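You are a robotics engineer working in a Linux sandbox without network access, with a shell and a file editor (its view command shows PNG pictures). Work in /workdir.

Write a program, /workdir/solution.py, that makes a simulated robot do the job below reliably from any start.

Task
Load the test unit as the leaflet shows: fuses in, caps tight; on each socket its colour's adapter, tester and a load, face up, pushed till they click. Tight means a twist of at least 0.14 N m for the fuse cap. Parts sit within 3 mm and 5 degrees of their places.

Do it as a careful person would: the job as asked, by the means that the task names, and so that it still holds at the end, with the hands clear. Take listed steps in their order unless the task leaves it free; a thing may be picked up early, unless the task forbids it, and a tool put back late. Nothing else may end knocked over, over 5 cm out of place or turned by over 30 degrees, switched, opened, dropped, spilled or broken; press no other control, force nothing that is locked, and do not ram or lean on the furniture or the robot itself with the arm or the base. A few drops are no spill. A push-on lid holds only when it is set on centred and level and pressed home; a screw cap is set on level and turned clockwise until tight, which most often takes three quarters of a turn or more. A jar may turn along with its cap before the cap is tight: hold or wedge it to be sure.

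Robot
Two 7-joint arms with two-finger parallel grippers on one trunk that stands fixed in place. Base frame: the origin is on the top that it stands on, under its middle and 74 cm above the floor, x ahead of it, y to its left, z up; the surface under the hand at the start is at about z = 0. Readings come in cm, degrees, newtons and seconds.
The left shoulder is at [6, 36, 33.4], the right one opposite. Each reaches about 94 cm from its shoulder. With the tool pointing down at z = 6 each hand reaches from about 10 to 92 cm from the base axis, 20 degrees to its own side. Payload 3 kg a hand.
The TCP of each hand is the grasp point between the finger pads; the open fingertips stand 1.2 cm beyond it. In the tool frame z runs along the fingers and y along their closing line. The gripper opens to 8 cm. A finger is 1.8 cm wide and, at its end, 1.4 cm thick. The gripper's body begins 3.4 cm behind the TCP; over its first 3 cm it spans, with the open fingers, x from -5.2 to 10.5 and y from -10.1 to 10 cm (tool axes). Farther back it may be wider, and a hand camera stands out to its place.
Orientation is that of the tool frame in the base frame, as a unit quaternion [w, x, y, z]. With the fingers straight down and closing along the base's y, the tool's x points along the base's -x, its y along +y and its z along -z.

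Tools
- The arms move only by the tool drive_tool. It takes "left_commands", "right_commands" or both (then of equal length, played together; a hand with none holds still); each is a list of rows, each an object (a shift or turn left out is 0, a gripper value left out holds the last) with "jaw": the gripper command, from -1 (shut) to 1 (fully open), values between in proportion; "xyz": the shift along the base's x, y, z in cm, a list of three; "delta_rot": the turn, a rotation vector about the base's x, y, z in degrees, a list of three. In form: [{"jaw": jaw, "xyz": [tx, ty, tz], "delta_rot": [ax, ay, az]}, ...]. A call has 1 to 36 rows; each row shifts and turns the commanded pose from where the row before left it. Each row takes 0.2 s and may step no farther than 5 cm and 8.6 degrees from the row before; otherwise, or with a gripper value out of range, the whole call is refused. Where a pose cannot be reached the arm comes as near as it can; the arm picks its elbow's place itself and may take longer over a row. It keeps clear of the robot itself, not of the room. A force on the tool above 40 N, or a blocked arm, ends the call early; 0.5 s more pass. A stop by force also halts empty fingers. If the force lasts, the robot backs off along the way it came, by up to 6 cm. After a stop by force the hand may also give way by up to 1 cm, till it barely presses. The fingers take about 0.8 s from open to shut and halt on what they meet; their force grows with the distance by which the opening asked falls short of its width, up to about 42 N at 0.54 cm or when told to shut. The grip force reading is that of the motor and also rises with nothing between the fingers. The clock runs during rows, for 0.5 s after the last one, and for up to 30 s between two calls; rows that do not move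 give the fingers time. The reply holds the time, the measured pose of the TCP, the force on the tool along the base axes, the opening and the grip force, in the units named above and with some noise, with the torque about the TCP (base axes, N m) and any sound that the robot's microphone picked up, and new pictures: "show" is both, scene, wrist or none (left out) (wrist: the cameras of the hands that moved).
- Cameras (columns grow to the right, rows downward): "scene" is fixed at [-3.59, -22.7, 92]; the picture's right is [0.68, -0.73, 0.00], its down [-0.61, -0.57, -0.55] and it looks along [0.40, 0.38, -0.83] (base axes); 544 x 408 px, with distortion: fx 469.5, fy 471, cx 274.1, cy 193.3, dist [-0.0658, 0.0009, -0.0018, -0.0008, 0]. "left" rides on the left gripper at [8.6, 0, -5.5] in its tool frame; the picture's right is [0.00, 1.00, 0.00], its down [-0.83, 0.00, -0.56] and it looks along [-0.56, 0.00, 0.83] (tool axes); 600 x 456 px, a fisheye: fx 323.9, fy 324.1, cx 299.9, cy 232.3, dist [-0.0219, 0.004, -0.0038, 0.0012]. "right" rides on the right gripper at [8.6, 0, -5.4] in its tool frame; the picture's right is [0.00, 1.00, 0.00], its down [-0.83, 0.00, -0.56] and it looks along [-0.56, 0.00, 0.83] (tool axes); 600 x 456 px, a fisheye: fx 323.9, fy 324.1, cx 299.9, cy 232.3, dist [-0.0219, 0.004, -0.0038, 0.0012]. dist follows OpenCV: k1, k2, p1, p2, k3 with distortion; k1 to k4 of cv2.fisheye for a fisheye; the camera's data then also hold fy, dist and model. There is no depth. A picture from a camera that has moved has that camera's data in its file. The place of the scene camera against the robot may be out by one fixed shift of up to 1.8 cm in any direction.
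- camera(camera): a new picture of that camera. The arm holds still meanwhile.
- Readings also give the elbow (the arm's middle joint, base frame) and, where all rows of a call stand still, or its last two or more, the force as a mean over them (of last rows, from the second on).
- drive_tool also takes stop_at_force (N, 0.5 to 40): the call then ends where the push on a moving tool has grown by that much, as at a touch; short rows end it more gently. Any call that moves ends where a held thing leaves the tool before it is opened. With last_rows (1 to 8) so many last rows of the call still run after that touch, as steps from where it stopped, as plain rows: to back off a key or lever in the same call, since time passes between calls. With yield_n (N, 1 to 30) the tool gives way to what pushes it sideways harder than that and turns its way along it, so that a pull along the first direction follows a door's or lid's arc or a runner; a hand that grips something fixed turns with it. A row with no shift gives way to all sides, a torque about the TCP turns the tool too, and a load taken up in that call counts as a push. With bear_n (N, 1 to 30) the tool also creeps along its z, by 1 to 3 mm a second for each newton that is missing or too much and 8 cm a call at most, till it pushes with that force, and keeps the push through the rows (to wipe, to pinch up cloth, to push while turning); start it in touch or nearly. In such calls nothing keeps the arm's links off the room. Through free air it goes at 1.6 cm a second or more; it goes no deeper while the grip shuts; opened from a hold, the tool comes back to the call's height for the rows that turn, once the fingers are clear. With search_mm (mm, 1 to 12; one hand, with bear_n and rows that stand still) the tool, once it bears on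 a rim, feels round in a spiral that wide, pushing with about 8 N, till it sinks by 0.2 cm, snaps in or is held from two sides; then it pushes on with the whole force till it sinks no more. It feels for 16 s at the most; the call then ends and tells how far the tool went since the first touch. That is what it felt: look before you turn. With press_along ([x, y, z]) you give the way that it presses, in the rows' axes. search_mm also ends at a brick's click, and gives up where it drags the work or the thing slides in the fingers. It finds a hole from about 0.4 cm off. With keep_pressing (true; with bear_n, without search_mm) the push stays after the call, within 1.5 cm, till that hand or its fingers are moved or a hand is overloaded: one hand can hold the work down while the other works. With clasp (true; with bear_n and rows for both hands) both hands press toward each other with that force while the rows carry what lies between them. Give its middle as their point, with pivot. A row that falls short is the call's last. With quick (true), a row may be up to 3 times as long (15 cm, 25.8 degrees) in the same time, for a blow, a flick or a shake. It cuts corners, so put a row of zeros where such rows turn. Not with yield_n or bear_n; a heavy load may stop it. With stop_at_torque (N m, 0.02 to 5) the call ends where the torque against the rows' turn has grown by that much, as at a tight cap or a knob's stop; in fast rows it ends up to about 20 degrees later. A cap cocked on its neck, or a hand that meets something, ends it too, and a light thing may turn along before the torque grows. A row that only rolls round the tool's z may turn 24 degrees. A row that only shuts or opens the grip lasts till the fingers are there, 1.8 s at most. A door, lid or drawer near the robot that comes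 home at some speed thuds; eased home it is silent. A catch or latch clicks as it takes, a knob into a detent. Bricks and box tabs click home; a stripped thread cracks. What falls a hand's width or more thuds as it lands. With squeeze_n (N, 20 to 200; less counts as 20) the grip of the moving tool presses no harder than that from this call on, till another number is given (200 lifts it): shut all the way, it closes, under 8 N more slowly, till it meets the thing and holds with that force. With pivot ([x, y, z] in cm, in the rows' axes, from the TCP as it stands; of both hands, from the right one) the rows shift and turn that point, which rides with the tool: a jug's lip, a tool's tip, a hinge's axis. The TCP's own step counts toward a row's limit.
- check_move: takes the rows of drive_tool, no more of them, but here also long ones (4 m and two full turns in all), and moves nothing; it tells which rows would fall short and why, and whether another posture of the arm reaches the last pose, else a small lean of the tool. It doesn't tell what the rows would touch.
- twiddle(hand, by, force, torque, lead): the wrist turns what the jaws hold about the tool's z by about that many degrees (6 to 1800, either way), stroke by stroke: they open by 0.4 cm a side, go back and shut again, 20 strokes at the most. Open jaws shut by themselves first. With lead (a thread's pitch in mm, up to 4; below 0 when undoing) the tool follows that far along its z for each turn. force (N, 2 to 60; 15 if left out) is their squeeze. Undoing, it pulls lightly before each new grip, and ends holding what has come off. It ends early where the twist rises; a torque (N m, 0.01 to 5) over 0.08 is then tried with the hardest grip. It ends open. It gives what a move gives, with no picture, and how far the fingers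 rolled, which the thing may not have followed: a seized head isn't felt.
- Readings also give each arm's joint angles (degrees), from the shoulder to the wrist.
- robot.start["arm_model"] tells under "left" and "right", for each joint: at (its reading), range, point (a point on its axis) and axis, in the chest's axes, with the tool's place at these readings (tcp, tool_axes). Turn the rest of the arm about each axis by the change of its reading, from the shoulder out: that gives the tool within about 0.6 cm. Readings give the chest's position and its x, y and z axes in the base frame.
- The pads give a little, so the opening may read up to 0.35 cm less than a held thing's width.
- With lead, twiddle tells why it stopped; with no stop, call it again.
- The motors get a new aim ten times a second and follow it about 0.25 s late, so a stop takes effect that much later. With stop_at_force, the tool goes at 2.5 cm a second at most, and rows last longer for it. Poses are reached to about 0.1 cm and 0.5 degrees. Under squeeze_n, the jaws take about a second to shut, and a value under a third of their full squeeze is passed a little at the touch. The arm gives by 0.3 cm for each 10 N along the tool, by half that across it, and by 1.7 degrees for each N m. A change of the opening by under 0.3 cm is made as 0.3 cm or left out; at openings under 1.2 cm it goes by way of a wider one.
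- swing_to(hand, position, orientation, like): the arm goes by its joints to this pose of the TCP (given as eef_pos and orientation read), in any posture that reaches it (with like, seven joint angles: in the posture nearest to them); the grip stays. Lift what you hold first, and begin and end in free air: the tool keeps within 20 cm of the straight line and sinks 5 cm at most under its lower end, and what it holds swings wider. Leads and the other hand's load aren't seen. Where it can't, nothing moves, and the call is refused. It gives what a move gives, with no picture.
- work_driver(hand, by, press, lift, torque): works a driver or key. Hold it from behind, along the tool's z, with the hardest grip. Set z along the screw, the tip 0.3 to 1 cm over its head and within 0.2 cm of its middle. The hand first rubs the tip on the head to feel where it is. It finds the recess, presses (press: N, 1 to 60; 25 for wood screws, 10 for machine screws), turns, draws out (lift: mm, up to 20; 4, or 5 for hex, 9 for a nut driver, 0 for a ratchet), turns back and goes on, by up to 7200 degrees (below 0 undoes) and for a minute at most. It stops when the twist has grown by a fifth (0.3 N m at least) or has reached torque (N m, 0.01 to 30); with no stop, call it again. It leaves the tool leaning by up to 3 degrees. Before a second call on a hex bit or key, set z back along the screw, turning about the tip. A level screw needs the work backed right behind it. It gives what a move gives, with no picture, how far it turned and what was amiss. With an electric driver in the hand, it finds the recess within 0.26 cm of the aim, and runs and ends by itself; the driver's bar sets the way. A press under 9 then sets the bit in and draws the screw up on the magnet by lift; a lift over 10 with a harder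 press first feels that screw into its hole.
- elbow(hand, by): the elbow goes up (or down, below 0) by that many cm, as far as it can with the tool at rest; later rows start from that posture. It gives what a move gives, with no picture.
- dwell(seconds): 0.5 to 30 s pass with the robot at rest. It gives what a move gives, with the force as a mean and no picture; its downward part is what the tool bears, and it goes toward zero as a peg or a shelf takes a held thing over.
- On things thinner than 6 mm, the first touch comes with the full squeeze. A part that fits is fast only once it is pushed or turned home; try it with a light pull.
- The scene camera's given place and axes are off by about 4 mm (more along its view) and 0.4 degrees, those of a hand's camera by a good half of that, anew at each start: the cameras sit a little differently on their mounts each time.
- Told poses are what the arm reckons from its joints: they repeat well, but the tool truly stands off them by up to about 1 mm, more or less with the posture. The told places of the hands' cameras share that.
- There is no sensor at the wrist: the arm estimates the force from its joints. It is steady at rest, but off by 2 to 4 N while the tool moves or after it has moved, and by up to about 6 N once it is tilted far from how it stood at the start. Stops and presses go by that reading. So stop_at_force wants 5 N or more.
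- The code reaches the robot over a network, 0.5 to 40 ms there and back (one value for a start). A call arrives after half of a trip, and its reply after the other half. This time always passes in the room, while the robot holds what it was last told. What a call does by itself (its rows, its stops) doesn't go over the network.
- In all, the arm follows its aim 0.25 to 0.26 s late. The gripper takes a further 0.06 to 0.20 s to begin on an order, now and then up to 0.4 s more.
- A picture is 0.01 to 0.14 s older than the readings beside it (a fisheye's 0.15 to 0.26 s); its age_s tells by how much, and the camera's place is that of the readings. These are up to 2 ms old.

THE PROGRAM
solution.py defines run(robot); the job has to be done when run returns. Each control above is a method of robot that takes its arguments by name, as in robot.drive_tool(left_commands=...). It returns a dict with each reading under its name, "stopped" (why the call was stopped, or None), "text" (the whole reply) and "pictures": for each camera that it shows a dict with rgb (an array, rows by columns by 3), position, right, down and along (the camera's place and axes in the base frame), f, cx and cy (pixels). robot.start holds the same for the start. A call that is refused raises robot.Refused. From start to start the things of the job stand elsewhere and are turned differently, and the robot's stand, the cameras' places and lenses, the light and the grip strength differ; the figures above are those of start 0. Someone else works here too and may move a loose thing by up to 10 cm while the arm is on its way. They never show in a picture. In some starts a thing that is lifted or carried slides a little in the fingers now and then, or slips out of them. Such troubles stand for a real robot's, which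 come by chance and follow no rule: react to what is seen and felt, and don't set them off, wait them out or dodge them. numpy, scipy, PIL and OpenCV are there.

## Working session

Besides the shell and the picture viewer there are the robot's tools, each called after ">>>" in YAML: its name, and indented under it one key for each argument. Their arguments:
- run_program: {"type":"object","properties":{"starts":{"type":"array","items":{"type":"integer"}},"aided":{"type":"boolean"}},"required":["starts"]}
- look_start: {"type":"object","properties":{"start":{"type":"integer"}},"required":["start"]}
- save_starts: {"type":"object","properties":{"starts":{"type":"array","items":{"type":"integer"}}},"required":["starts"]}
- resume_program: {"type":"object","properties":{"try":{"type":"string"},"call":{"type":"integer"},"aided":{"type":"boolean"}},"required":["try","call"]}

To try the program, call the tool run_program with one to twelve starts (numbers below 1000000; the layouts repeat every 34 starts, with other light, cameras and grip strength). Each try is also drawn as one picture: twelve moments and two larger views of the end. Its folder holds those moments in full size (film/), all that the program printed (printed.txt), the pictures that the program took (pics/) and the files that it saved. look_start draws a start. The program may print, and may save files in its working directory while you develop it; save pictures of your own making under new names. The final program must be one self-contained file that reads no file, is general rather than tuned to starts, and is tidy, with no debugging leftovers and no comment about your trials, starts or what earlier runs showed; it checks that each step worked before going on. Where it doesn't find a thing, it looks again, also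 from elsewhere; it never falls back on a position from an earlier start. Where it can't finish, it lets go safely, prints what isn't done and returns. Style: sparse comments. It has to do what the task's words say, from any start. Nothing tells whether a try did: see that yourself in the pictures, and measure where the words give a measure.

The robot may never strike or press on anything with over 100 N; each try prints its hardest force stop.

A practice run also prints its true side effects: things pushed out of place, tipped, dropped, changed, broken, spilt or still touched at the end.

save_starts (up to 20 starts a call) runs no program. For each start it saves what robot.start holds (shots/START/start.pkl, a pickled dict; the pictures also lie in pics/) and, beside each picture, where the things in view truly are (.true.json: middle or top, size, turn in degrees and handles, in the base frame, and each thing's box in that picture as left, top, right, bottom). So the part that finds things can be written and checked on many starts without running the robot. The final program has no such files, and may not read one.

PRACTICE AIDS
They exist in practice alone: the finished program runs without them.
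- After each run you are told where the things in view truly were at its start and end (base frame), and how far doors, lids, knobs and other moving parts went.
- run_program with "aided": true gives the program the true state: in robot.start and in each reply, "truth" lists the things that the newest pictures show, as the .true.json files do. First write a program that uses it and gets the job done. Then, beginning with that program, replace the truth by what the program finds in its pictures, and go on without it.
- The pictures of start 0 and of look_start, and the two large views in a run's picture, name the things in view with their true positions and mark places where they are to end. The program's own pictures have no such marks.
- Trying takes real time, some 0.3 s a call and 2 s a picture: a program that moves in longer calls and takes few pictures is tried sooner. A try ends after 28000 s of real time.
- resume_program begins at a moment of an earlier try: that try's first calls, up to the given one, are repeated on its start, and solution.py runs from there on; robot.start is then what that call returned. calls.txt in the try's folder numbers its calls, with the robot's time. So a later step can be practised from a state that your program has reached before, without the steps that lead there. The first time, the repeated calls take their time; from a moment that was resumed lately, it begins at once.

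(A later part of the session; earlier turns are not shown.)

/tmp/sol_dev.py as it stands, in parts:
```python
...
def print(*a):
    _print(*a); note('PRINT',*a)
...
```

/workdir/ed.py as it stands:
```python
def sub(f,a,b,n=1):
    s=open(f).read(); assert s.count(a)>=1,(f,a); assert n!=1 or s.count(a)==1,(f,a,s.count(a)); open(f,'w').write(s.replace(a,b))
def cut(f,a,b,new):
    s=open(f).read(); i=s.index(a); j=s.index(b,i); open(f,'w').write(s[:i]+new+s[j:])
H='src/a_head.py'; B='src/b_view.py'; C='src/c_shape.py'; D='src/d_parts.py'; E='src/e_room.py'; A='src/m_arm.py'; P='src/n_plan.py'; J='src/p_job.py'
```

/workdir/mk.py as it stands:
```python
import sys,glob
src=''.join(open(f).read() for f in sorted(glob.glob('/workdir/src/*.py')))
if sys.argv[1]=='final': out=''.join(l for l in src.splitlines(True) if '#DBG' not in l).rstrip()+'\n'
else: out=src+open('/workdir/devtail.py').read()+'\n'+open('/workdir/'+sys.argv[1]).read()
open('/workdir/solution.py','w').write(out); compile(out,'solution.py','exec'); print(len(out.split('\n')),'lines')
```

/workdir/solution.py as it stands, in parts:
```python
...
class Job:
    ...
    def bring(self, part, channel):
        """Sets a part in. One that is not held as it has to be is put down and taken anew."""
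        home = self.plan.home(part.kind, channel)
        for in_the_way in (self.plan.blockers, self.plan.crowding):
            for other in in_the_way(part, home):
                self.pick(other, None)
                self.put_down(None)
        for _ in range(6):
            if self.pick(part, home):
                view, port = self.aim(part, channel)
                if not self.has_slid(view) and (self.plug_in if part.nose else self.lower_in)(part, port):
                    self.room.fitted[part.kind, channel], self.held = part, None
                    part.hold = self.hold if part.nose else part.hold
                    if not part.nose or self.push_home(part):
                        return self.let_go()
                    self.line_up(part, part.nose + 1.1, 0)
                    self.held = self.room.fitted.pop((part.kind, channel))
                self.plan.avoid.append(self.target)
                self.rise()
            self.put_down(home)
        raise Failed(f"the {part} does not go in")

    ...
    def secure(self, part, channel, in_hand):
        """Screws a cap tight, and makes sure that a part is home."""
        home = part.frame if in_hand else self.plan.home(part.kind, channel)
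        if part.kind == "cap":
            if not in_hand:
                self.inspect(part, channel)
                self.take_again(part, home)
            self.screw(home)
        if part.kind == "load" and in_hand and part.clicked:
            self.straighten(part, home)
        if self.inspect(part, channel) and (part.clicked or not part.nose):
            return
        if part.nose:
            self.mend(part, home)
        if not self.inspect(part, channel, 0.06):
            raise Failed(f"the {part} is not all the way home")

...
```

```bash
cd /workdir && python3 - <<'E'
from ed import *
sub(J,'''                    part.hold = self.hold if part.nose else part.hold
''','''                    if part.nose:
                        part.hold = self.hold
''')
E
python3 mk.py final && awk 'length>120' solution.py | wc -l; grep -n "note(\|trace\|DBG\|open(" solution.py; python3 -m pyflakes solution.py 2>&1 | head; cp solution.py final_v9.py; rm -rf src_v9; cp -r src src_v9; diff final_v8.py final_v9.py
```

```text
1643 lines
0
python3.13: No module named pyflakes
147a148,149
>             pale_yellow = ramp(saturation, 0.1, 0.25) * ramp(abs(hue - 55), 12, 8) * ramp(value, 130, 150)
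>             maps["gleam"] = np.maximum(maps["gold"], pale_yellow)  # smooth gold mirrors the light
534c536
<         image, boxes = layer("gold", height - 0.4), block(4.0, width, 0.4, 1.6)
---
>         image, boxes = layer("gleam" if roll else "gold", height - 0.4), block(4.0, width, 0.4, 1.6)
677c679
<         self.field, self.bare = self.fixed.copy(), None
---
>         self.field, self.bare, self.tall = self.fixed.copy(), None, 0
695a698,699
>         before, self.tall = self.tall, height * (height > 4)
>         height = np.maximum(height, before * ~(bare | known))  # one look round may miss a thin, tall thing
1427c1431,1434
<         """Pushes a plug until it clicks. One that is held askew jams, so it is also tried higher and lower."""
---
>         """Pushes a plug until it clicks, and tells whether it is in far enough to stay there.
> 
>         One that is held askew jams, so it is also tried higher and lower.
>         """
1430a1438,1439
>             short = self.hold[0] - part.frame.local(self.arm.frame.origin)[0]
>             self.line_up(part, short + 0.3, 0 if part.clicked else lift)
1432,1433c1441,1442
<                 return self.line_up(part, 0)
<             self.line_up(part, lift)
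---
>                 return True
>         return part.nose - short > 0.55
1435c1444
<     def line_up(self, part, lift):
---
>     def line_up(self, part, back, lift):
1437,1438c1446
<         x = part.frame.local(self.arm.frame.origin)[0] - self.hold[0]
<         self.go(tool_at(part.frame @ Frame((x - 0.3, 0, SAG[part.kind] + lift)), self.hold), rest=1)
---
>         self.go(tool_at(part.frame @ Frame((-back, 0, SAG[part.kind] + lift)), self.hold), rest=1)
1471,1472c1479,1482
<                         self.push_home(part)
<                     return self.let_go()
---
>                     if not part.nose or self.push_home(part):
>                         return self.let_go()
>                     self.line_up(part, part.nose + 1.1, 0)
>                     self.held = self.room.fitted.pop((part.kind, channel))
```

>>> run_program:
  starts: [126,127,128,129,130,131,132,133,134,135,136,137]

```text
start 126: the program ran to its end; ended at 1247 s after 905 calls; force stops 0; side effects: none; picture: runs/060_start126/film.png
truly, at the start (base frame, cm): cartridge fuse middle [15.3, -29.8, 1.9], turned -143.0 degrees; cartridge fuse middle [37.1, -12.9, 1.9], turned -56.0 degrees; cartridge fuse middle [54.3, 8.7, 1.9], turned 167.0 degrees; power adapter middle [37.3, -0.9, 1.6], turned -89.0 degrees; usb tester middle [23.6, -45.4, 0.8], turned -111.0 degrees; load resistor middle [33.4, -30.5, 1.0], turned -68.0 degrees; fuse cap middle [28.1, -22.3, 1.4], turned 153.0 degrees; power adapter middle [28.6, 0.0, 1.6], turned -94.0 degrees; usb tester middle [23.2, -33.6, 0.8], turned -79.0 degrees; load resistor middle [36.9, -48.8, 1.0], turned -85.0 degrees; power adapter middle [38.2, 6.9, 1.6], turned -91.0 degrees; usb tester middle [34.7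, -42.5, 0.8], turned -94.0 degrees; load resistor middle [47.4, -42.1, 1.0], turned -70.0 degrees; fuse cap middle [42.6, -20.6, 1.4], turned 17.0 degrees; power adapter middle [29.0, 7.2, 1.6], turned -93.0 degrees; usb tester middle [41.7, -31.2, 0.8], turned -94.0 degrees
truly, at the end (base frame, cm): cartridge fuse middle [49.7, -16.2, 6.1], turned -55.0 degrees; cartridge fuse middle [49.7, -23.7, 6.1], turned -149.0 degrees; power adapter middle [43.3, -8.8, 3.2], turned -90.0 degrees; usb tester middle [37.7, -8.8, 3.1], turned -90.0 degrees; load resistor middle [32.8, -16.3, 3.2], turned -90.0 degrees; fuse cap middle [49.7, -8.7, 7.2], turned 168.0 degrees; power adapter middle [43.3, -16.2, 3.2], turned -90.0 degrees; usb tester middle [37.7, -16.3, 3.2], turned -90.0 degrees; load resistor middle [32.8, -23.8, 3.1], turned -90.0 degrees; fuse cap middle [49.7, -16.2, 7.2], turned -152.0 degrees; power adapter middle [43.3, -23.8, 3.2], turned -90.0 degrees; usb tester middle [37.7, -23.8, 3.2], turned -90.0 degrees; load resistor middle [32.8, -31.3, 3.2], turned -90.0 degrees; fuse cap middle [49.7, -31.2, 7.2], turned 17.0 degrees; power adapter middle [43.3, -31.3, 3.2], turned -90.0 degrees; usb tester middle [37.7, -31.3, 3.2], turned -90.0 degrees
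red channel, tester: the red tester is not where it was
The test unit is loaded.

start 127: the program ran to its end; ended at 1308 s after 959 calls; force stops 0; side effects: none; picture: runs/060_start127/film.png
truly, at the start (base frame, cm): cartridge fuse middle [31.3, 6.8, 1.9], turned 130.0 degrees; cartridge fuse middle [15.4, -3.8, 1.9], turned -157.0 degrees; cartridge fuse middle [41.3, 17.5, 1.9], turned 43.0 degrees; cartridge fuse middle [38.3, 20.5, 1.9], turned -4.0 degrees; power adapter middle [37.1, 39.3, 1.6], turned -84.0 degrees; usb tester middle [23.2, -10.8, 0.8], turned -109.0 degrees; load resistor middle [22.0, -4.0, 1.0], turned -85.0 degrees; fuse cap middle [42.8, 30.0, 1.4], turned 92.0 degrees; power adapter middle [28.6, 40.0, 1.6], turned -94.0 degrees; usb tester middle [27.1, 14.7, 0.8], turned -115.0 degrees; load resistor middle [35.4, -11.8, 1.0], turned -87.0 degrees; fuse cap middle [13.5, 11.5, 1.4], turned 118.0 degrees; power adapter middle [38.5, 46.4, 1.6], turned -83.0 degrees; usb tester middle [26.8, 2.3, 0.8], turned -100.0 degrees; load resistor middle [44.0, 0.4, 1.0], turned -82.0 degrees; fuse cap middle [57.0, 48.2, 1.4], turned -22.0 degrees
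truly, at the end (base frame, cm): power adapter middle [43.3, 31.3, 3.2], turned -90.0 degrees; usb tester middle [37.7, 31.2, 3.2], turned -90.0 degrees; load resistor middle [32.8, 16.2, 3.1], turned -90.0 degrees; fuse cap middle [49.7, 8.8, 7.2], turned 94.0 degrees; power adapter middle [43.3, 23.8, 3.2], turned -90.0 degrees; usb tester middle [37.7, 23.8, 3.1], turned -90.0 degrees; load resistor middle [32.8, 23.8, 3.1], turned -90.0 degrees; fuse cap middle [49.7, 23.8, 7.2], turned 147.0 degrees; power adapter middle [43.3, 16.3, 3.2], turned -90.0 degrees; usb tester middle [37.7, 16.3, 3.2], turned -90.0 degrees; load resistor middle [32.8, 8.8, 3.0], turned -90.0 degrees; fuse cap middle [49.7, 31.3, 7.2], turned 37.0 degrees; power adapter middle [43.3, 8.8, 3.2], turned -90.0 degrees; usb tester middle [37.7, 8.8, 3.1], turned -90.0 degrees; load resistor middle [32.8, 31.2, 3.2], turned -90.0 degrees; fuse cap middle [49.7, 16.3, 7.2], turned -13.0 degrees
green channel, cap: the cap is not where it was
yellow channel, load: the load slipped out
The test unit is loaded.

start 128: the program ran to its end; ended at 1583 s after 1040 calls; force stops 0; side effects: none; picture: runs/060_start128/film.png
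truly, at the start (base frame, cm): cartridge fuse middle [40.6, 19.9, 1.9], turned 39.0 degrees; cartridge fuse middle [45.9, 12.4, 1.9], turned -109.0 degrees; cartridge fuse middle [36.6, 28.5, 1.9], turned 145.0 degrees; cartridge fuse middle [27.8, 21.4, 1.9], turned -98.0 degrees; power adapter middle [38.0, 39.8, 1.6], turned -85.0 degrees; usb tester middle [27.6, -12.7, 0.8], turned -110.0 degrees; load resistor middle [23.8, -2.8, 1.0], turned -84.0 degrees; fuse cap middle [8.6, 9.2, 1.4], turned 152.0 degrees; power adapter middle [29.0, 40.2, 1.6], turned -93.0 degrees; usb tester middle [25.4, 6.3, 0.8], turned -71.0 degrees; load resistor middle [39.6, -12.9, 1.0], turned -104.0 degrees; fuse cap middle [40.9, 14.9, 1.4], turned 151.0 degrees; power adapter middle [38.4, 47.0, 1.6], turned -87.0 degrees; usb tester middle [32.4, -5.0, 0.8], turned -83.0 degrees; load resistor middle [43.0, 1.4, 1.0], turned -87.0 degrees; fuse cap middle [54.6, 45.4, 1.4], turned -48.0 degrees
truly, at the end (base frame, cm): power adapter middle [43.3, 31.3, 3.2], turned -90.0 degrees; usb tester middle [37.7, 31.2, 3.1], turned -90.0 degrees; load resistor middle [32.8, 31.2, 3.1], turned -90.0 degrees; fuse cap middle [49.7, 16.3, 7.2], turned 153.0 degrees; power adapter middle [43.3, 23.8, 3.2], turned -90.0 degrees; usb tester middle [37.7, 23.7, 3.2], turned -90.0 degrees; load resistor middle [32.8, 8.7, 3.1], turned -90.0 degrees; fuse cap middle [49.7, 23.8, 7.2], turned 152.0 degrees; power adapter middle [43.3, 16.3, 3.2], turned -90.0 degrees; usb tester middle [37.7, 16.3, 3.2], turned -90.0 degrees; load resistor middle [32.8, 16.3, 3.1], turned -90.0 degrees; fuse cap middle [49.7, 8.8, 7.2], turned -137.0 degrees; power adapter middle [43.3, 8.8, 3.2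], turned -90.0 degrees; usb tester middle [37.7, 8.7, 3.2], turned -90.0 degrees; load resistor middle [32.8, 23.7, 3.2], turned -90.0 degrees; fuse cap middle [49.7, 31.3, 7.2], turned 57.0 degrees
blue channel, fuse: no fuse was found
blue channel, fuse: the fuse had to be drawn out from between the sockets
The test unit is loaded.

start 129: the program ran to its end; ended at 1747 s after 1177 calls; force stops 0; side effects: none; picture: runs/060_start129/film.png
truly, at the start (base frame, cm): cartridge fuse middle [34.5, -20.2, 1.9], turned -53.0 degrees; cartridge fuse middle [42.7, -30.8, 1.9], turned -145.0 degrees; cartridge fuse middle [21.1, -25.9, 1.9], turned -173.0 degrees; power adapter middle [38.1, 0.0, 1.6], turned -78.0 degrees; usb tester middle [29.1, -50.6, 0.8], turned -116.0 degrees; load resistor middle [26.2, -43.2, 1.0], turned -71.0 degrees; fuse cap middle [27.2, -35.4, 1.4], turned 76.0 degrees; power adapter middle [28.6, 0.0, 1.6], turned -94.0 degrees; usb tester middle [19.3, -34.7, 0.8], turned -74.0 degrees; load resistor middle [37.7, -53.4, 1.0], turned -100.0 degrees; power adapter middle [38.4, 7.0, 1.6], turned -87.0 degrees; usb tester middle [37.6, -46.0, 0.8], turned -98.0 degrees; load resistor middle [44.8, -41.0, 1.0], turned -90.0 degrees; fuse cap middle [32.2, -27.9, 1.4], turned -174.0 degrees; power adapter middle [26.7, 6.3, 1.6], turned -90.0 degrees; usb tester middle [35.8, -36.8, 0.8], turned -77.0 degrees
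truly, at the end (base frame, cm): cartridge fuse middle [49.7, -23.8, 6.1], turned -146.0 degrees; power adapter middle [43.3, -8.8, 3.2], turned -90.0 degrees; usb tester middle [37.7, -8.8, 3.1], turned -90.0 degrees; load resistor middle [32.8, -16.3, 3.1], turned -90.0 degrees; fuse cap middle [49.7, -23.7, 7.2], turned 76.0 degrees; power adapter middle [43.3, -16.3, 3.2], turned -90.0 degrees; usb tester middle [37.7, -16.3, 3.2], turned -90.0 degrees; load resistor middle [32.8, -31.3, 3.2], turned -90.0 degrees; fuse cap middle [49.7, -31.2, 7.2], turned 143.0 degrees; power adapter middle [43.3, -23.8, 3.2], turned -90.0 degrees; usb tester middle [37.7, -23.8, 3.1], turned -90.0 degrees; load resistor middle [32.8, -23.8, 3.1], turned -90.0 degrees; fuse cap middle [49.7, -16.2, 7.2], turned 179.0 degrees; power adapter middle [43.3, -31.3, 3.2], turned -90.0 degrees; usb tester middle [37.7, -31.3, 3.2], turned -90.0 degrees; load resistor middle [32.8, -8.8, 3.1], turned -90.0 degrees
green channel, adapter: the green adapter slipped out
blue channel, adapter: the blue adapter slipped out
green channel, adapter: the green adapter slipped out
green channel, adapter: the green adapter slipped out
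The test unit is loaded.

start 130: the program ran to its end; ended at 1284 s after 917 calls; force stops 0; side effects: none; picture: runs/060_start130/film.png
truly, at the start (base frame, cm): cartridge fuse middle [52.8, 44.6, 1.9], turned -141.0 degrees; cartridge fuse middle [40.9, 18.8, 1.9], turned 18.0 degrees; cartridge fuse middle [15.0, 8.7, 1.9], turned -16.0 degrees; cartridge fuse middle [37.1, 5.1, 1.9], turned 71.0 degrees; power adapter middle [37.1, 40.0, 1.6], turned -92.0 degrees; usb tester middle [26.1, -13.0, 0.8], turned -101.0 degrees; load resistor middle [23.8, -2.7, 1.0], turned -80.0 degrees; fuse cap middle [17.4, -1.1, 1.4], turned 14.0 degrees; power adapter middle [26.6, 40.4, 1.6], turned -100.0 degrees; usb tester middle [26.2, 13.6, 0.8], turned -50.0 degrees; load resistor middle [34.7, -12.9, 1.0], turned -108.0 degrees; fuse cap middle [35.1, 20.6, 1.4], turned -151.0 degrees; power adapter middle [38.4, 47.0, 1.6], turned -87.0 degrees; usb tester middle [32.4, -5.7, 0.8], turned -79.0 degrees; load resistor middle [50.1, -2.1, 1.0], turned -80.0 degrees; fuse cap middle [48.3, 58.5, 1.4], turned -15.0 degrees
truly, at the end (base frame, cm): power adapter middle [43.3, 31.3, 3.2], turned -90.0 degrees; usb tester middle [37.7, 31.3, 3.1], turned -90.0 degrees; load resistor middle [32.8, 31.3, 3.0], turned -90.0 degrees; fuse cap middle [49.7, 31.3, 7.2], turned 14.0 degrees; power adapter middle [43.3, 23.8, 3.2], turned -90.0 degrees; usb tester middle [37.7, 23.8, 3.2], turned -90.0 degrees; load resistor middle [32.8, 16.2, 3.1], turned -90.0 degrees; fuse cap middle [49.7, 23.8, 7.2], turned -121.0 degrees; power adapter middle [43.3, 16.3, 3.2], turned -90.0 degrees; usb tester middle [37.7, 16.3, 3.1], turned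 -90.0 degrees; load resistor middle [32.8, 8.8, 3.1], turned -90.0 degrees; fuse cap middle [49.7, 8.8, 7.2], turned -15.0 degrees; power adapter middle [43.3, 8.8, 3.2], turned -90.0 degrees; usb tester middle [37.7, 8.8, 3.1], turned -90.0 degrees; load resistor middle [32.8, 23.8, 3.2], turned -90.0 degrees; fuse cap middle [49.7, 16.3, 7.2], turned -124.0 degrees
yellow channel, adapter: the yellow adapter is not where it was
blue channel, adapter: the blue adapter is not where it was
The test unit is loaded.

start 131: the program ran to its end; ended at 1198 s after 866 calls; force stops 0; side effects: none; picture: runs/060_start131/film.png
truly, at the start (base frame, cm): cartridge fuse middle [41.7, -17.7, 1.9], turned -143.0 degrees; cartridge fuse middle [30.8, -26.0, 1.9], turned 142.0 degrees; cartridge fuse middle [24.7, -29.0, 1.9], turned -64.0 degrees; cartridge fuse middle [31.8, -29.3, 1.9], turned 118.0 degrees; power adapter middle [37.9, 0.0, 1.6], turned -80.0 degrees; usb tester middle [23.2, -52.0, 0.8], turned -80.0 degrees; load resistor middle [24.0, -44.1, 1.0], turned -90.0 degrees; fuse cap middle [12.6, -2.9, 1.4], turned 122.0 degrees; power adapter middle [28.6, 0.0, 1.6], turned -94.0 degrees; usb tester middle [25.8, -33.2, 0.8], turned -85.0 degrees; load resistor middle [35.7, -47.8, 1.0], turned -87.0 degrees; fuse cap middle [43.4, -27.6, 1.4], turned -98.0 degrees; power adapter middle [38.0, 7.1, 1.6], turned -89.0 degrees; usb tester middle [45.9, -39.2, 0.8], turned -123.0 degrees; load resistor middle [37.2, -29.8, 1.0], turned -51.0 degrees; fuse cap middle [16.4, -16.9, 1.4], turned 132.0 degrees
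truly, at the end (base frame, cm): cartridge fuse middle [49.7, -8.7, 6.1], turned -144.0 degrees; power adapter middle [43.3, -8.7, 3.2], turned -90.0 degrees; usb tester middle [37.7, -8.7, 3.1], turned -90.0 degrees; load resistor middle [32.8, -16.2, 3.1], turned -90.0 degrees; fuse cap middle [49.7, -16.2, 7.2], turned 92.0 degrees; power adapter middle [43.3, -16.2, 3.2], turned -90.0 degrees; usb tester middle [37.7, -16.2, 3.2], turned -90.0 degrees; load resistor middle [32.8, -23.7, 3.1], turned -90.0 degrees; fuse cap middle [49.7, -31.2, 7.2], turned -98.0 degrees; power adapter middle [43.3, -23.7, 3.2], turned -90.0 degrees; usb tester middle [37.7, -23.7, 3.1], turned -90.0 degrees; load resistor middle [32.8, -8.7, 3.1], turned -90.0 degrees; fuse cap middle [49.7, -23.7, 7.2], turned 102.0 degrees; power adapter middle [43.3, -31.2, 3.2], turned -90.0 degrees; usb tester middle [37.7, -31.2, 3.2], turned -90.0 degrees; load resistor middle [32.8, -31.2, 3.1], turned -90.0 degrees
The test unit is loaded.

start 132: the program ran to its end; ended at 1325 s after 937 calls; force stops 0; side effects: none; picture: runs/060_start132/film.png
truly, at the start (base frame, cm): cartridge fuse middle [55.9, 13.2, 1.9], turned 63.0 degrees; cartridge fuse middle [50.0, 7.1, 1.9], turned -141.0 degrees; cartridge fuse middle [22.7, 4.4, 2.1], turned 0.0 degrees; cartridge fuse middle [26.0, -22.9, 1.9], turned 26.0 degrees; power adapter middle [37.7, -0.5, 1.6], turned -95.0 degrees; usb tester middle [17.7, -42.9, 0.8], turned -74.0 degrees; load resistor middle [31.7, -32.5, 1.0], turned -97.0 degrees; fuse cap middle [29.7, -18.2, 1.4], turned -49.0 degrees; power adapter middle [28.6, 0.5, 1.6], turned -89.0 degrees; load resistor middle [34.5, -48.6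, 1.0], turned -104.0 degrees; power adapter middle [38.4, 7.0, 1.6], turned -87.0 degrees; usb tester middle [27.1, -41.9, 0.8], turned -86.0 degrees; load resistor middle [44.7, -39.3, 1.0], turned -113.0 degrees; fuse cap middle [38.5, -15.4, 1.4], turned -80.0 degrees; power adapter middle [29.0, 7.2, 1.6], turned -93.0 degrees; usb tester middle [36.4, -39.2, 0.8], turned -94.0 degrees
truly, at the end (base frame, cm): cartridge fuse middle [49.7, -16.2, 6.1], turned 17.0 degrees; cartridge fuse middle [49.7, -8.8, 6.1], turned -139.0 degrees; cartridge fuse middle [49.7, -31.3, 6.1], turned 9.0 degrees; power adapter middle [43.3, -8.7, 3.2], turned -90.0 degrees; usb tester middle [37.7, -8.7, 3.2], turned -90.0 degrees; load resistor middle [32.8, -8.7, 3.1], turned -90.0 degrees; fuse cap middle [49.7, -16.2, 7.2], turned -50.0 degrees; power adapter middle [43.3, -16.2, 3.2], turned -90.0 degrees; usb tester middle [37.7, -16.2, 3.1], turned -90.0 degrees; load resistor middle [32.8, -23.7, 3.1], turned -90.0 degrees; fuse cap middle [49.7, -31.2, 7.2], turned -160.0 degrees; power adapter middle [43.3, -23.7, 3.2], turned -90.0 degrees; usb tester middle [37.7, -23.7, 3.1], turned -90.0 degrees; load resistor middle [32.8, -31.2, 3.1], turned -90.0 degrees; fuse cap middle [49.7, -8.7, 7.2], turned -81.0 degrees; power adapter middle [43.3, -31.2, 3.2], turned -90.0 degrees
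The test unit is loaded.

start 133: the program ran to its end; ended at 1127 s after 835 calls; force stops 0; side effects: none; picture: runs/060_start133/film.png
truly, at the start (base frame, cm): cartridge fuse middle [26.0, 32.9, 1.9], turned 94.0 degrees; cartridge fuse middle [31.7, 28.3, 1.9], turned -100.0 degrees; cartridge fuse middle [44.3, 15.4, 1.9], turned -33.0 degrees; cartridge fuse middle [49.3, 44.6, 1.9], turned -88.0 degrees; power adapter middle [37.0, 39.1, 1.6], turned -88.0 degrees; fuse cap middle [22.9, 9.8, 1.4], turned 19.0 degrees; power adapter middle [26.8, 40.1, 1.6], turned -93.0 degrees; usb tester middle [30.9, 15.3, 0.8], turned -83.0 degrees; load resistor middle [45.9, -13.4, 1.0], turned -90.0 degrees; power adapter middle [38.4, 47.0, 1.6], turned -87.0 degrees; usb tester middle [35.7, -3.2, 0.8], turned -107.0 degrees; load resistor middle [43.8, -0.3, 1.0], turned -64.0 degrees; fuse cap middle [40.0, 21.3, 1.4], turned -4.0 degrees; power adapter middle [29.0, 47.2, 1.6], turned -93.0 degrees; usb tester middle [31.7, 2.6, 0.8], turned -80.0 degrees; load resistor middle [55.8, -11.2, 1.0], turned -97.0 degrees
truly, at the end (base frame, cm): power adapter middle [43.3, 31.3, 3.2], turned -90.0 degrees; usb tester middle [37.7, 31.2, 3.1], turned -90.0 degrees; load resistor middle [32.8, 31.2, 3.1], turned -90.0 degrees; fuse cap middle [49.7, 16.3, 7.2], turned 19.0 degrees; power adapter middle [43.3, 23.8, 3.2], turned -90.0 degrees; usb tester middle [37.7, 23.7, 3.2], turned -90.0 degrees; load resistor middle [32.8, 23.7, 3.2], turned -90.0 degrees; fuse cap middle [49.7, 8.8, 7.2], turned 22.0 degrees; power adapter middle [43.3, 16.3, 3.2], turned -90.0 degrees; usb tester middle [37.7, 16.3, 3.2], turned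 -90.0 degrees; load resistor middle [32.8, 16.3, 3.1], turned -90.0 degrees; fuse cap middle [49.7, 31.3, 7.2], turned -4.0 degrees; power adapter middle [43.3, 8.8, 3.2], turned -90.0 degrees; usb tester middle [37.7, 8.7, 3.1], turned -90.0 degrees; load resistor middle [32.8, 8.7, 3.1], turned -90.0 degrees; fuse cap middle [49.7, 23.8, 7.2], turned 37.0 degrees
blue channel, load: something is in the hand's way
The test unit is loaded.

start 134: the program ran to its end; ended at 1244 s after 904 calls; force stops 0; side effects: none; picture: runs/060_start134/film.png
truly, at the start (base frame, cm): cartridge fuse middle [40.7, 20.5, 1.9], turned -31.0 degrees; cartridge fuse middle [30.6, 28.4, 1.9], turned 149.0 degrees; cartridge fuse middle [43.3, 7.6, 1.9], turned -174.0 degrees; cartridge fuse middle [26.8, -7.9, 1.9], turned -162.0 degrees; power adapter middle [37.6, 40.2, 1.6], turned -104.0 degrees; usb tester middle [14.8, 2.6, 0.8], turned -131.0 degrees; load resistor middle [26.1, -2.4, 1.0], turned -94.0 degrees; fuse cap middle [15.6, 20.8, 1.4], turned 130.0 degrees; power adapter middle [28.1, 40.2, 1.6], turned -93.0 degrees; usb tester middle [24.3, 8.8, 0.8], turned -59.0 degrees; load resistor middle [34.9, -11.5, 1.0], turned -126.0 degrees; fuse cap middle [31.9, 23.6, 1.4], turned -128.0 degrees; power adapter middle [38.4, 47.0, 1.6], turned -87.0 degrees; usb tester middle [35.6, -2.0, 0.8], turned -99.0 degrees; load resistor middle [47.7, -2.0, 1.0], turned -103.0 degrees; fuse cap middle [40.9, 15.4, 1.4], turned 72.0 degrees
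truly, at the end (base frame, cm): power adapter middle [43.3, 31.3, 3.2], turned -90.0 degrees; usb tester middle [37.7, 31.3, 3.2], turned -90.0 degrees; load resistor middle [32.8, 31.3, 3.2], turned -90.0 degrees; fuse cap middle [49.7, 8.8, 7.2], turned 161.0 degrees; power adapter middle [43.3, 23.8, 3.2], turned -90.0 degrees; usb tester middle [37.7, 23.8, 3.2], turned -90.0 degrees; load resistor middle [32.8, 8.8, 3.1], turned -90.0 degrees; fuse cap middle [49.7, 23.8, 7.2], turned -129.0 degrees; power adapter middle [43.3, 16.3, 3.2], turned -90.0 degrees; usb tester middle [37.7, 16.3, 3.2], turned -90.0 degrees; load resistor middle [32.8, 16.3, 3.1], turned -90.0 degrees; fuse cap middle [49.7, 31.3, 7.2], turned 72.0 degrees; power adapter middle [43.3, 8.8, 3.2], turned -90.0 degrees; usb tester middle [37.7, 8.8, 3.1], turned -90.0 degrees; load resistor middle [32.8, 23.8, 3.1], turned -90.0 degrees; fuse cap middle [49.7, 16.3, 7.2], turned -165.0 degrees
The test unit is loaded.

start 135: the program ran to its end; ended at 1514 s after 1063 calls; force stops 0; side effects: none; picture: runs/060_start135/film.png
truly, at the start (base frame, cm): cartridge fuse middle [26.9, -19.6, 1.9], turned 23.0 degrees; cartridge fuse middle [42.7, -15.3, 1.9], turned 50.0 degrees; cartridge fuse middle [43.5, -30.4, 1.9], turned -60.0 degrees; cartridge fuse middle [32.7, -21.0, 1.9], turned -57.0 degrees; power adapter middle [38.0, -0.2, 1.6], turned -85.0 degrees; usb tester middle [25.2, -43.1, 0.8], turned -94.0 degrees; load resistor middle [28.3, -29.5, 1.0], turned -68.0 degrees; fuse cap middle [37.6, -26.2, 1.4], turned -83.0 degrees; power adapter middle [28.5, -0.1, 1.6], turned -95.0 degrees; usb tester middle [18.7, -32.9, 0.8], turned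 -81.0 degrees; load resistor middle [36.1, -48.3, 1.0], turned -97.0 degrees; fuse cap middle [26.9, -49.6, 1.4], turned 123.0 degrees; power adapter middle [38.9, 6.8, 1.6], turned -86.0 degrees; usb tester middle [35.2, -43.3, 0.8], turned -88.0 degrees; load resistor middle [43.7, -39.8, 1.0], turned -108.0 degrees; fuse cap middle [38.7, -10.6, 1.4], turned -68.0 degrees
truly, at the end (base frame, cm): cartridge fuse middle [49.7, -16.3, 6.1], turned 33.0 degrees; cartridge fuse middle [49.7, -23.7, 6.1], turned 52.0 degrees; cartridge fuse middle [49.7, -31.2, 6.1], turned -59.0 degrees; cartridge fuse middle [49.7, -8.7, 6.1], turned -57.0 degrees; power adapter middle [43.3, -8.8, 3.2], turned -90.0 degrees; usb tester middle [37.7, -8.8, 3.1], turned -90.0 degrees; load resistor middle [32.8, -16.2, 3.1], turned -90.0 degrees; fuse cap middle [49.7, -16.2, 7.2], turned -82.0 degrees; power adapter middle [43.3, -16.2, 3.2], turned -90.0 degrees; usb tester middle [37.7, -16.2, 3.2], turned -90.0 degrees; load resistor middle [32.8, -31.2, 3.0], turned -90.0 degrees; fuse cap middle [49.7, -31.2, 7.2], turned 123.0 degrees; power adapter middle [43.3, -23.7, 3.2], turned -90.0 degrees; usb tester middle [37.7, -23.8, 3.2], turned -90.0 degrees; load resistor middle [32.8, -23.7, 3.1], turned -90.0 degrees; fuse cap middle [49.7, -8.7, 7.2], turned -67.0 degrees
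red channel, cap: the cap is not where it was
green channel, load: the load slipped out
blue channel, load: the load slipped out
blue channel, load: the load slipped out
The test unit is loaded.

start 136: the program ran to its end; ended at 1219 s after 895 calls; force stops 0; side effects: none; picture: runs/060_start136/film.png
truly, at the start (base frame, cm): cartridge fuse middle [43.7, 33.0, 1.9], turned 73.0 degrees; cartridge fuse middle [39.8, 3.7, 1.9], turned 166.0 degrees; cartridge fuse middle [36.3, 21.1, 1.9], turned -79.0 degrees; cartridge fuse middle [14.0, -1.0, 1.9], turned -179.0 degrees; power adapter middle [38.0, 39.8, 1.6], turned -85.0 degrees; usb tester middle [23.4, -12.2, 0.8], turned -78.0 degrees; load resistor middle [32.0, 10.0, 1.0], turned -114.0 degrees; fuse cap middle [18.2, 20.8, 1.4], turned -49.0 degrees; power adapter middle [28.6, 40.0, 1.6], turned -94.0 degrees; usb tester middle [22.1, 1.3, 0.8], turned -91.0 degrees; load resistor middle [37.0, -9.4, 1.0], turned -114.0 degrees; fuse cap middle [43.2, 20.6, 1.4], turned -102.0 degrees; power adapter middle [38.4, 47.0, 1.6], turned -87.0 degrees; usb tester middle [37.1, -2.0, 0.8], turned -93.0 degrees; load resistor middle [39.8, 11.8, 1.0], turned -117.0 degrees; fuse cap middle [38.9, 58.0, 1.4], turned 112.0 degrees
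truly, at the end (base frame, cm): power adapter middle [43.3, 31.3, 3.2], turned -90.0 degrees; usb tester middle [37.7, 31.2, 3.2], turned -90.0 degrees; load resistor middle [32.8, 23.7, 3.2], turned -90.0 degrees; fuse cap middle [49.7, 8.8, 7.2], turned -48.0 degrees; power adapter middle [43.3, 23.8, 3.2], turned -90.0 degrees; usb tester middle [37.7, 23.7, 3.2], turned -90.0 degrees; load resistor middle [32.8, 8.7, 3.1], turned -90.0 degrees; fuse cap middle [49.7, 16.3, 7.2], turned -102.0 degrees; power adapter middle [43.3, 16.3, 3.2], turned -90.0 degrees; usb tester middle [37.7, 16.3, 3.1], turned -90.0 degrees; load resistor middle [32.8, 31.3, 3.2], turned -90.0 degrees; fuse cap middle [49.7, 31.3, 7.2], turned 52.0 degrees; power adapter middle [43.3, 8.8, 3.2], turned -90.0 degrees; usb tester middle [37.7, 8.8, 3.1], turned -90.0 degrees; load resistor middle [32.8, 16.3, 3.1], turned -90.0 degrees; fuse cap middle [49.7, 23.8, 7.2], turned 44.0 degrees
The test unit is loaded.

start 137: the program ran to its end; ended at 1398 s after 990 calls; force stops 0; side effects: none; picture: runs/060_start137/film.png
truly, at the start (base frame, cm): cartridge fuse middle [19.3, -6.0, 1.9], turned 4.0 degrees; cartridge fuse middle [26.6, 29.5, 1.9], turned -10.0 degrees; cartridge fuse middle [14.8, 7.6, 1.9], turned 1.0 degrees; cartridge fuse middle [39.1, 56.0, 1.9], turned 98.0 degrees; power adapter middle [37.8, 38.7, 1.6], turned -90.0 degrees; usb tester middle [25.7, -11.3, 0.8], turned -110.0 degrees; load resistor middle [25.1, 7.6, 1.0], turned -74.0 degrees; fuse cap middle [14.3, -1.5, 1.4], turned -132.0 degrees; power adapter middle [27.9, 40.8, 1.6], turned -89.0 degrees; usb tester middle [24.9, -3.3, 0.8], turned -120.0 degrees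; load resistor middle [35.8, -12.3, 1.0], turned -111.0 degrees; fuse cap middle [14.5, 16.6, 1.4], turned -166.0 degrees; power adapter middle [38.6, 46.8, 1.6], turned -87.0 degrees; usb tester middle [36.1, -3.7, 0.8], turned -72.0 degrees; load resistor middle [38.7, 9.2, 1.0], turned -120.0 degrees; fuse cap middle [61.9, 47.8, 1.4], turned -159.0 degrees
truly, at the end (base frame, cm): power adapter middle [43.3, 31.3, 3.2], turned -90.0 degrees; usb tester middle [37.7, 31.2, 3.1], turned -90.0 degrees; load resistor middle [32.8, 31.3, 3.1], turned -90.0 degrees; fuse cap middle [49.7, 31.3, 7.2], turned -162.0 degrees; power adapter middle [43.3, 23.8, 3.2], turned -90.0 degrees; usb tester middle [37.7, 23.8, 3.1], turned -90.0 degrees; load resistor middle [32.8, 16.3, 3.1], turned -90.0 degrees; fuse cap middle [49.7, 16.3, 7.2], turned -121.0 degrees; power adapter middle [43.3, 16.3, 3.2], turned -90.0 degrees; usb tester middle [37.7, 16.3, 3.1], turned -90.0 degrees; load resistor middle [32.8, 23.8, 3.1], turned -90.0 degrees; fuse cap middle [49.7, 8.8, 7.2], turned -70.0 degrees; power adapter middle [43.3, 8.8, 3.2], turned -90.0 degrees; usb tester middle [37.7, 8.8, 3.1], turned -90.0 degrees; load resistor middle [32.8, 8.8, 3.0], turned -90.0 degrees; fuse cap middle [49.7, 23.8, 7.2], turned -5.0 degrees
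green channel, tester: the green tester is not where it was
blue channel, load: something is in the hand's way
green channel, load: the load is not all the way home
The test unit is loaded.
```

```bash
cd /workdir && ls runs/060_start126/film && python3 -c "
from PIL import Image
import glob
for f in sorted(glob.glob('runs/060_start126/film/*'))+['runs/060_start126/film.png']: 
    if f.endswith('png'): print(f,Image.open(f).size)"
```

```text
00_0s.png
01_48s.png
02_97s.png
03_141s.png
04_198s.png
05_307s.png
06_422s.png
07_644s.png
08_752s.png
09_882s.png
10_1088s.png
11_1247s.png
runs/060_start126/film/00_0s.png (640, 400)
runs/060_start126/film/01_48s.png (640, 400)
runs/060_start126/film/02_97s.png (640, 400)
runs/060_start126/film/03_141s.png (640, 400)
runs/060_start126/film/04_198s.png (640, 400)
runs/060_start126/film/05_307s.png (640, 400)
runs/060_start126/film/06_422s.png (640, 400)
runs/060_start126/film/07_644s.png (640, 400)
runs/060_start126/film/08_752s.png (640, 400)
runs/060_start126/film/09_882s.png (640, 400)
runs/060_start126/film/10_1088s.png (640, 400)
runs/060_start126/film/11_1247s.png (640, 400)
runs/060_start126/film.png (1280, 1000)
```

View /workdir/runs/060_start137/film.png

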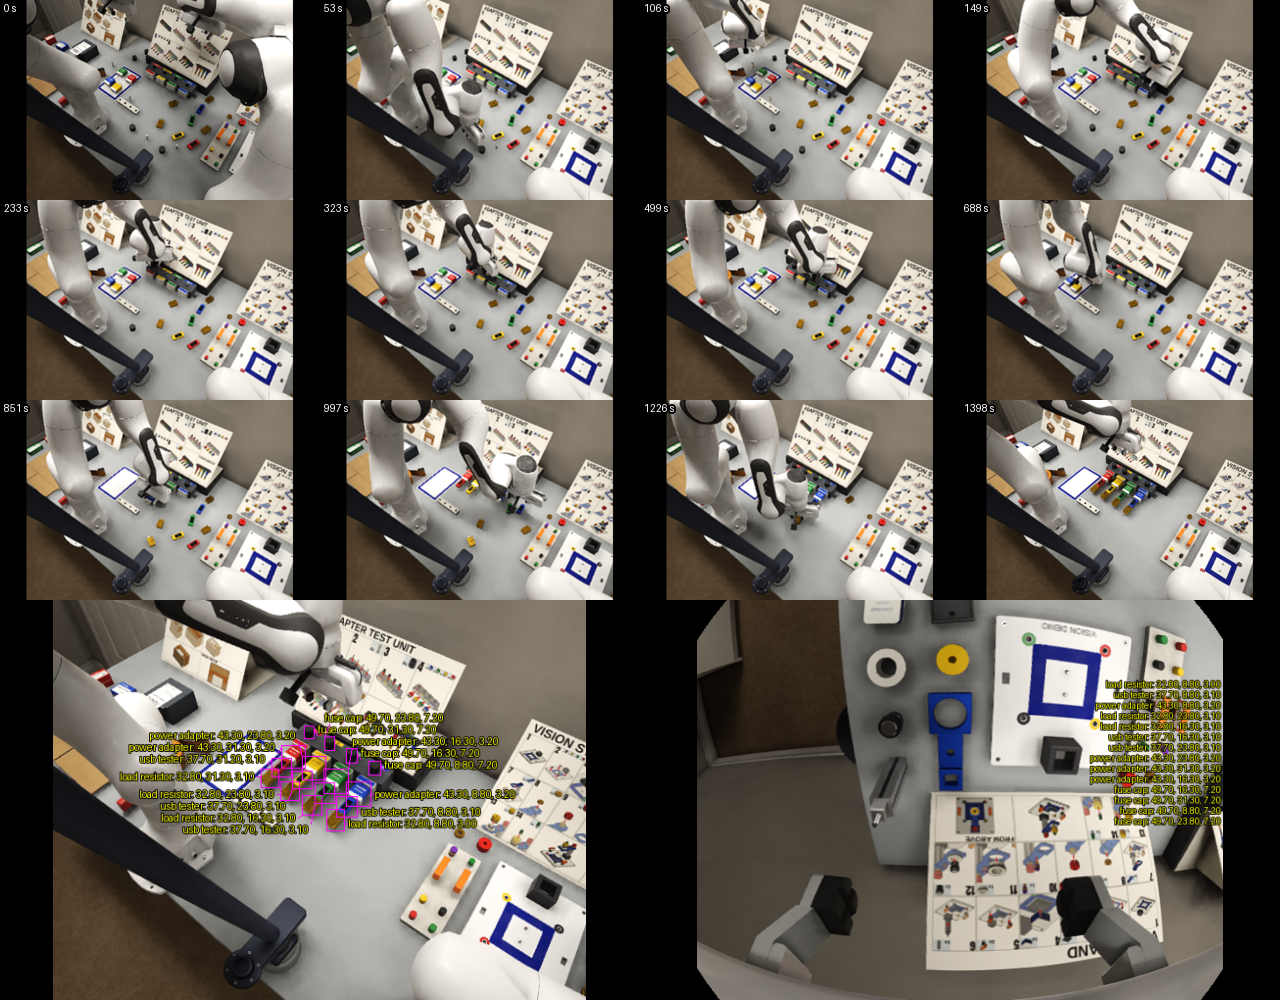

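```bash
cd /workdir && python3 - <<'E'
import cv2,numpy as np
S=(126,129,131,132,135,128)
a=[]
for s in S:
    im=cv2.imread(f'runs/060_start{s}/film.png')[600:1000,40:620]; im=cv2.resize(im,None,fx=1.5,fy=1.5,interpolation=cv2.INTER_CUBIC); cv2.putText(im,str(s),(5,590),0,1,(255,0,255),2); a.append(im)
cv2.imwrite('v/g.png',np.vstack([np.hstack(a[i:i+2]) for i in (0,2,4)]))
E
```

```text
(no output)
```

View /workdir/v/g.png

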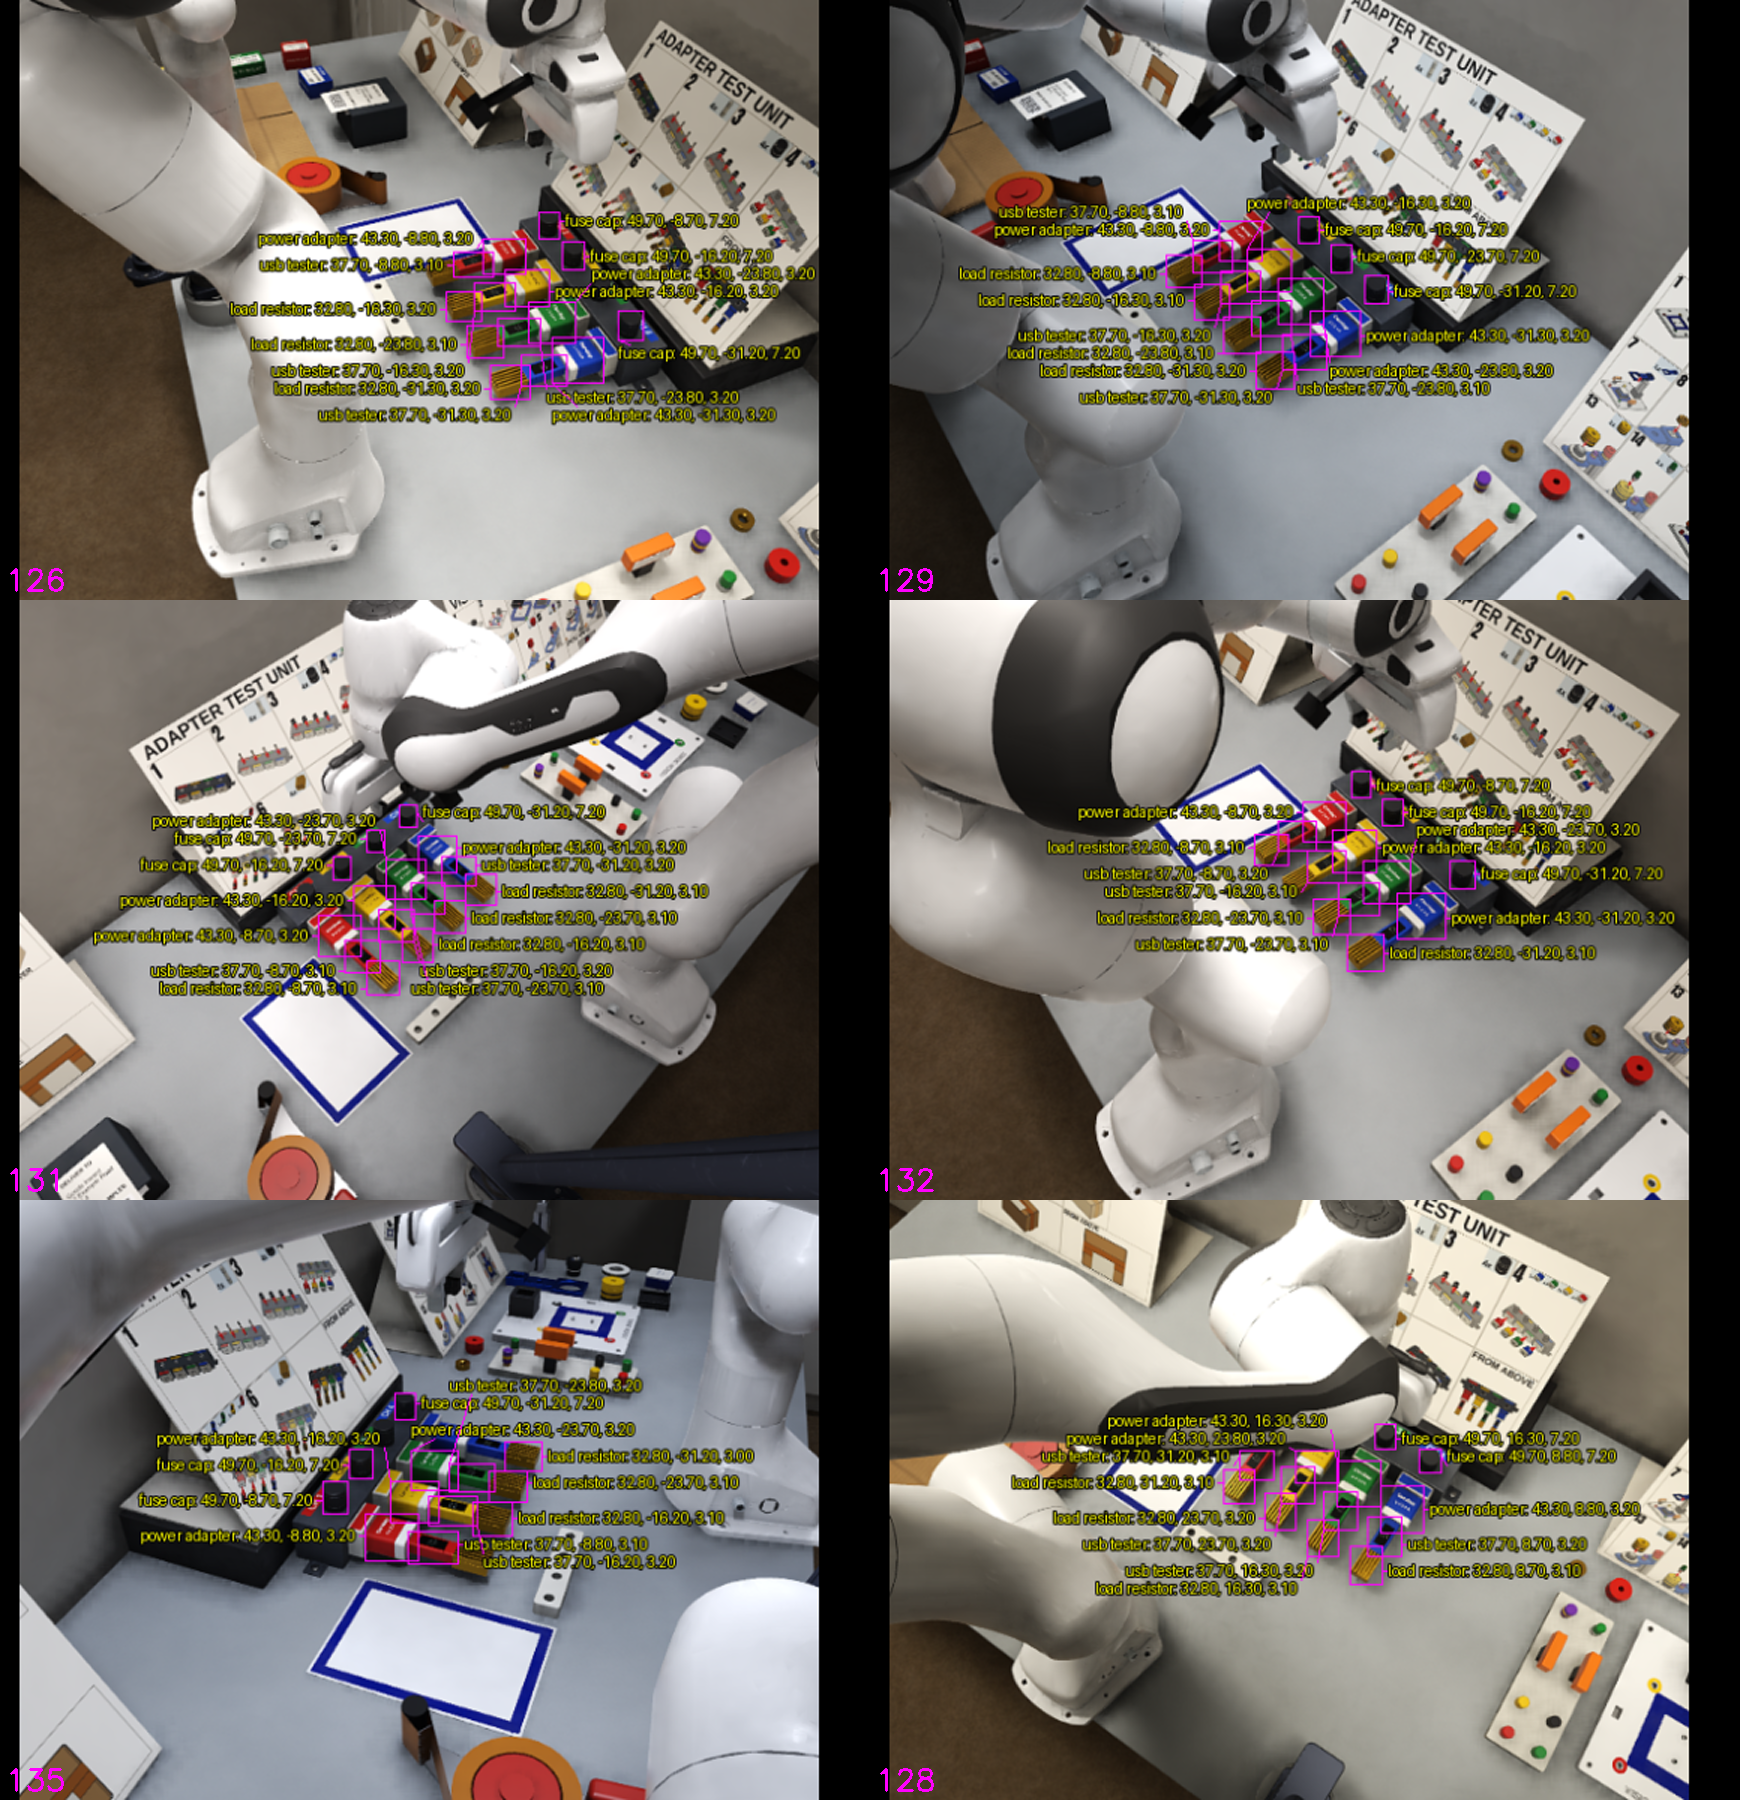

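```bash
cd /workdir && python3 - <<'E'
import cv2,numpy as np,glob,os
a=[]
for s in range(126,138):
    F=sorted(glob.glob(f'runs/060_start{s}/pics/*.png'),key=lambda f:int(os.path.basename(f).split('_')[0]))
    im=cv2.rotate(cv2.imread(F[-1]),cv2.ROTATE_180); cv2.putText(im,str(s),(5,450),0,1,(255,0,255),2); a.append(im)
cv2.imwrite('v/g.png',np.vstack([np.hstack(a[i:i+3]) for i in (0,3,6,9)]))
E
```

```text
(no output)
```

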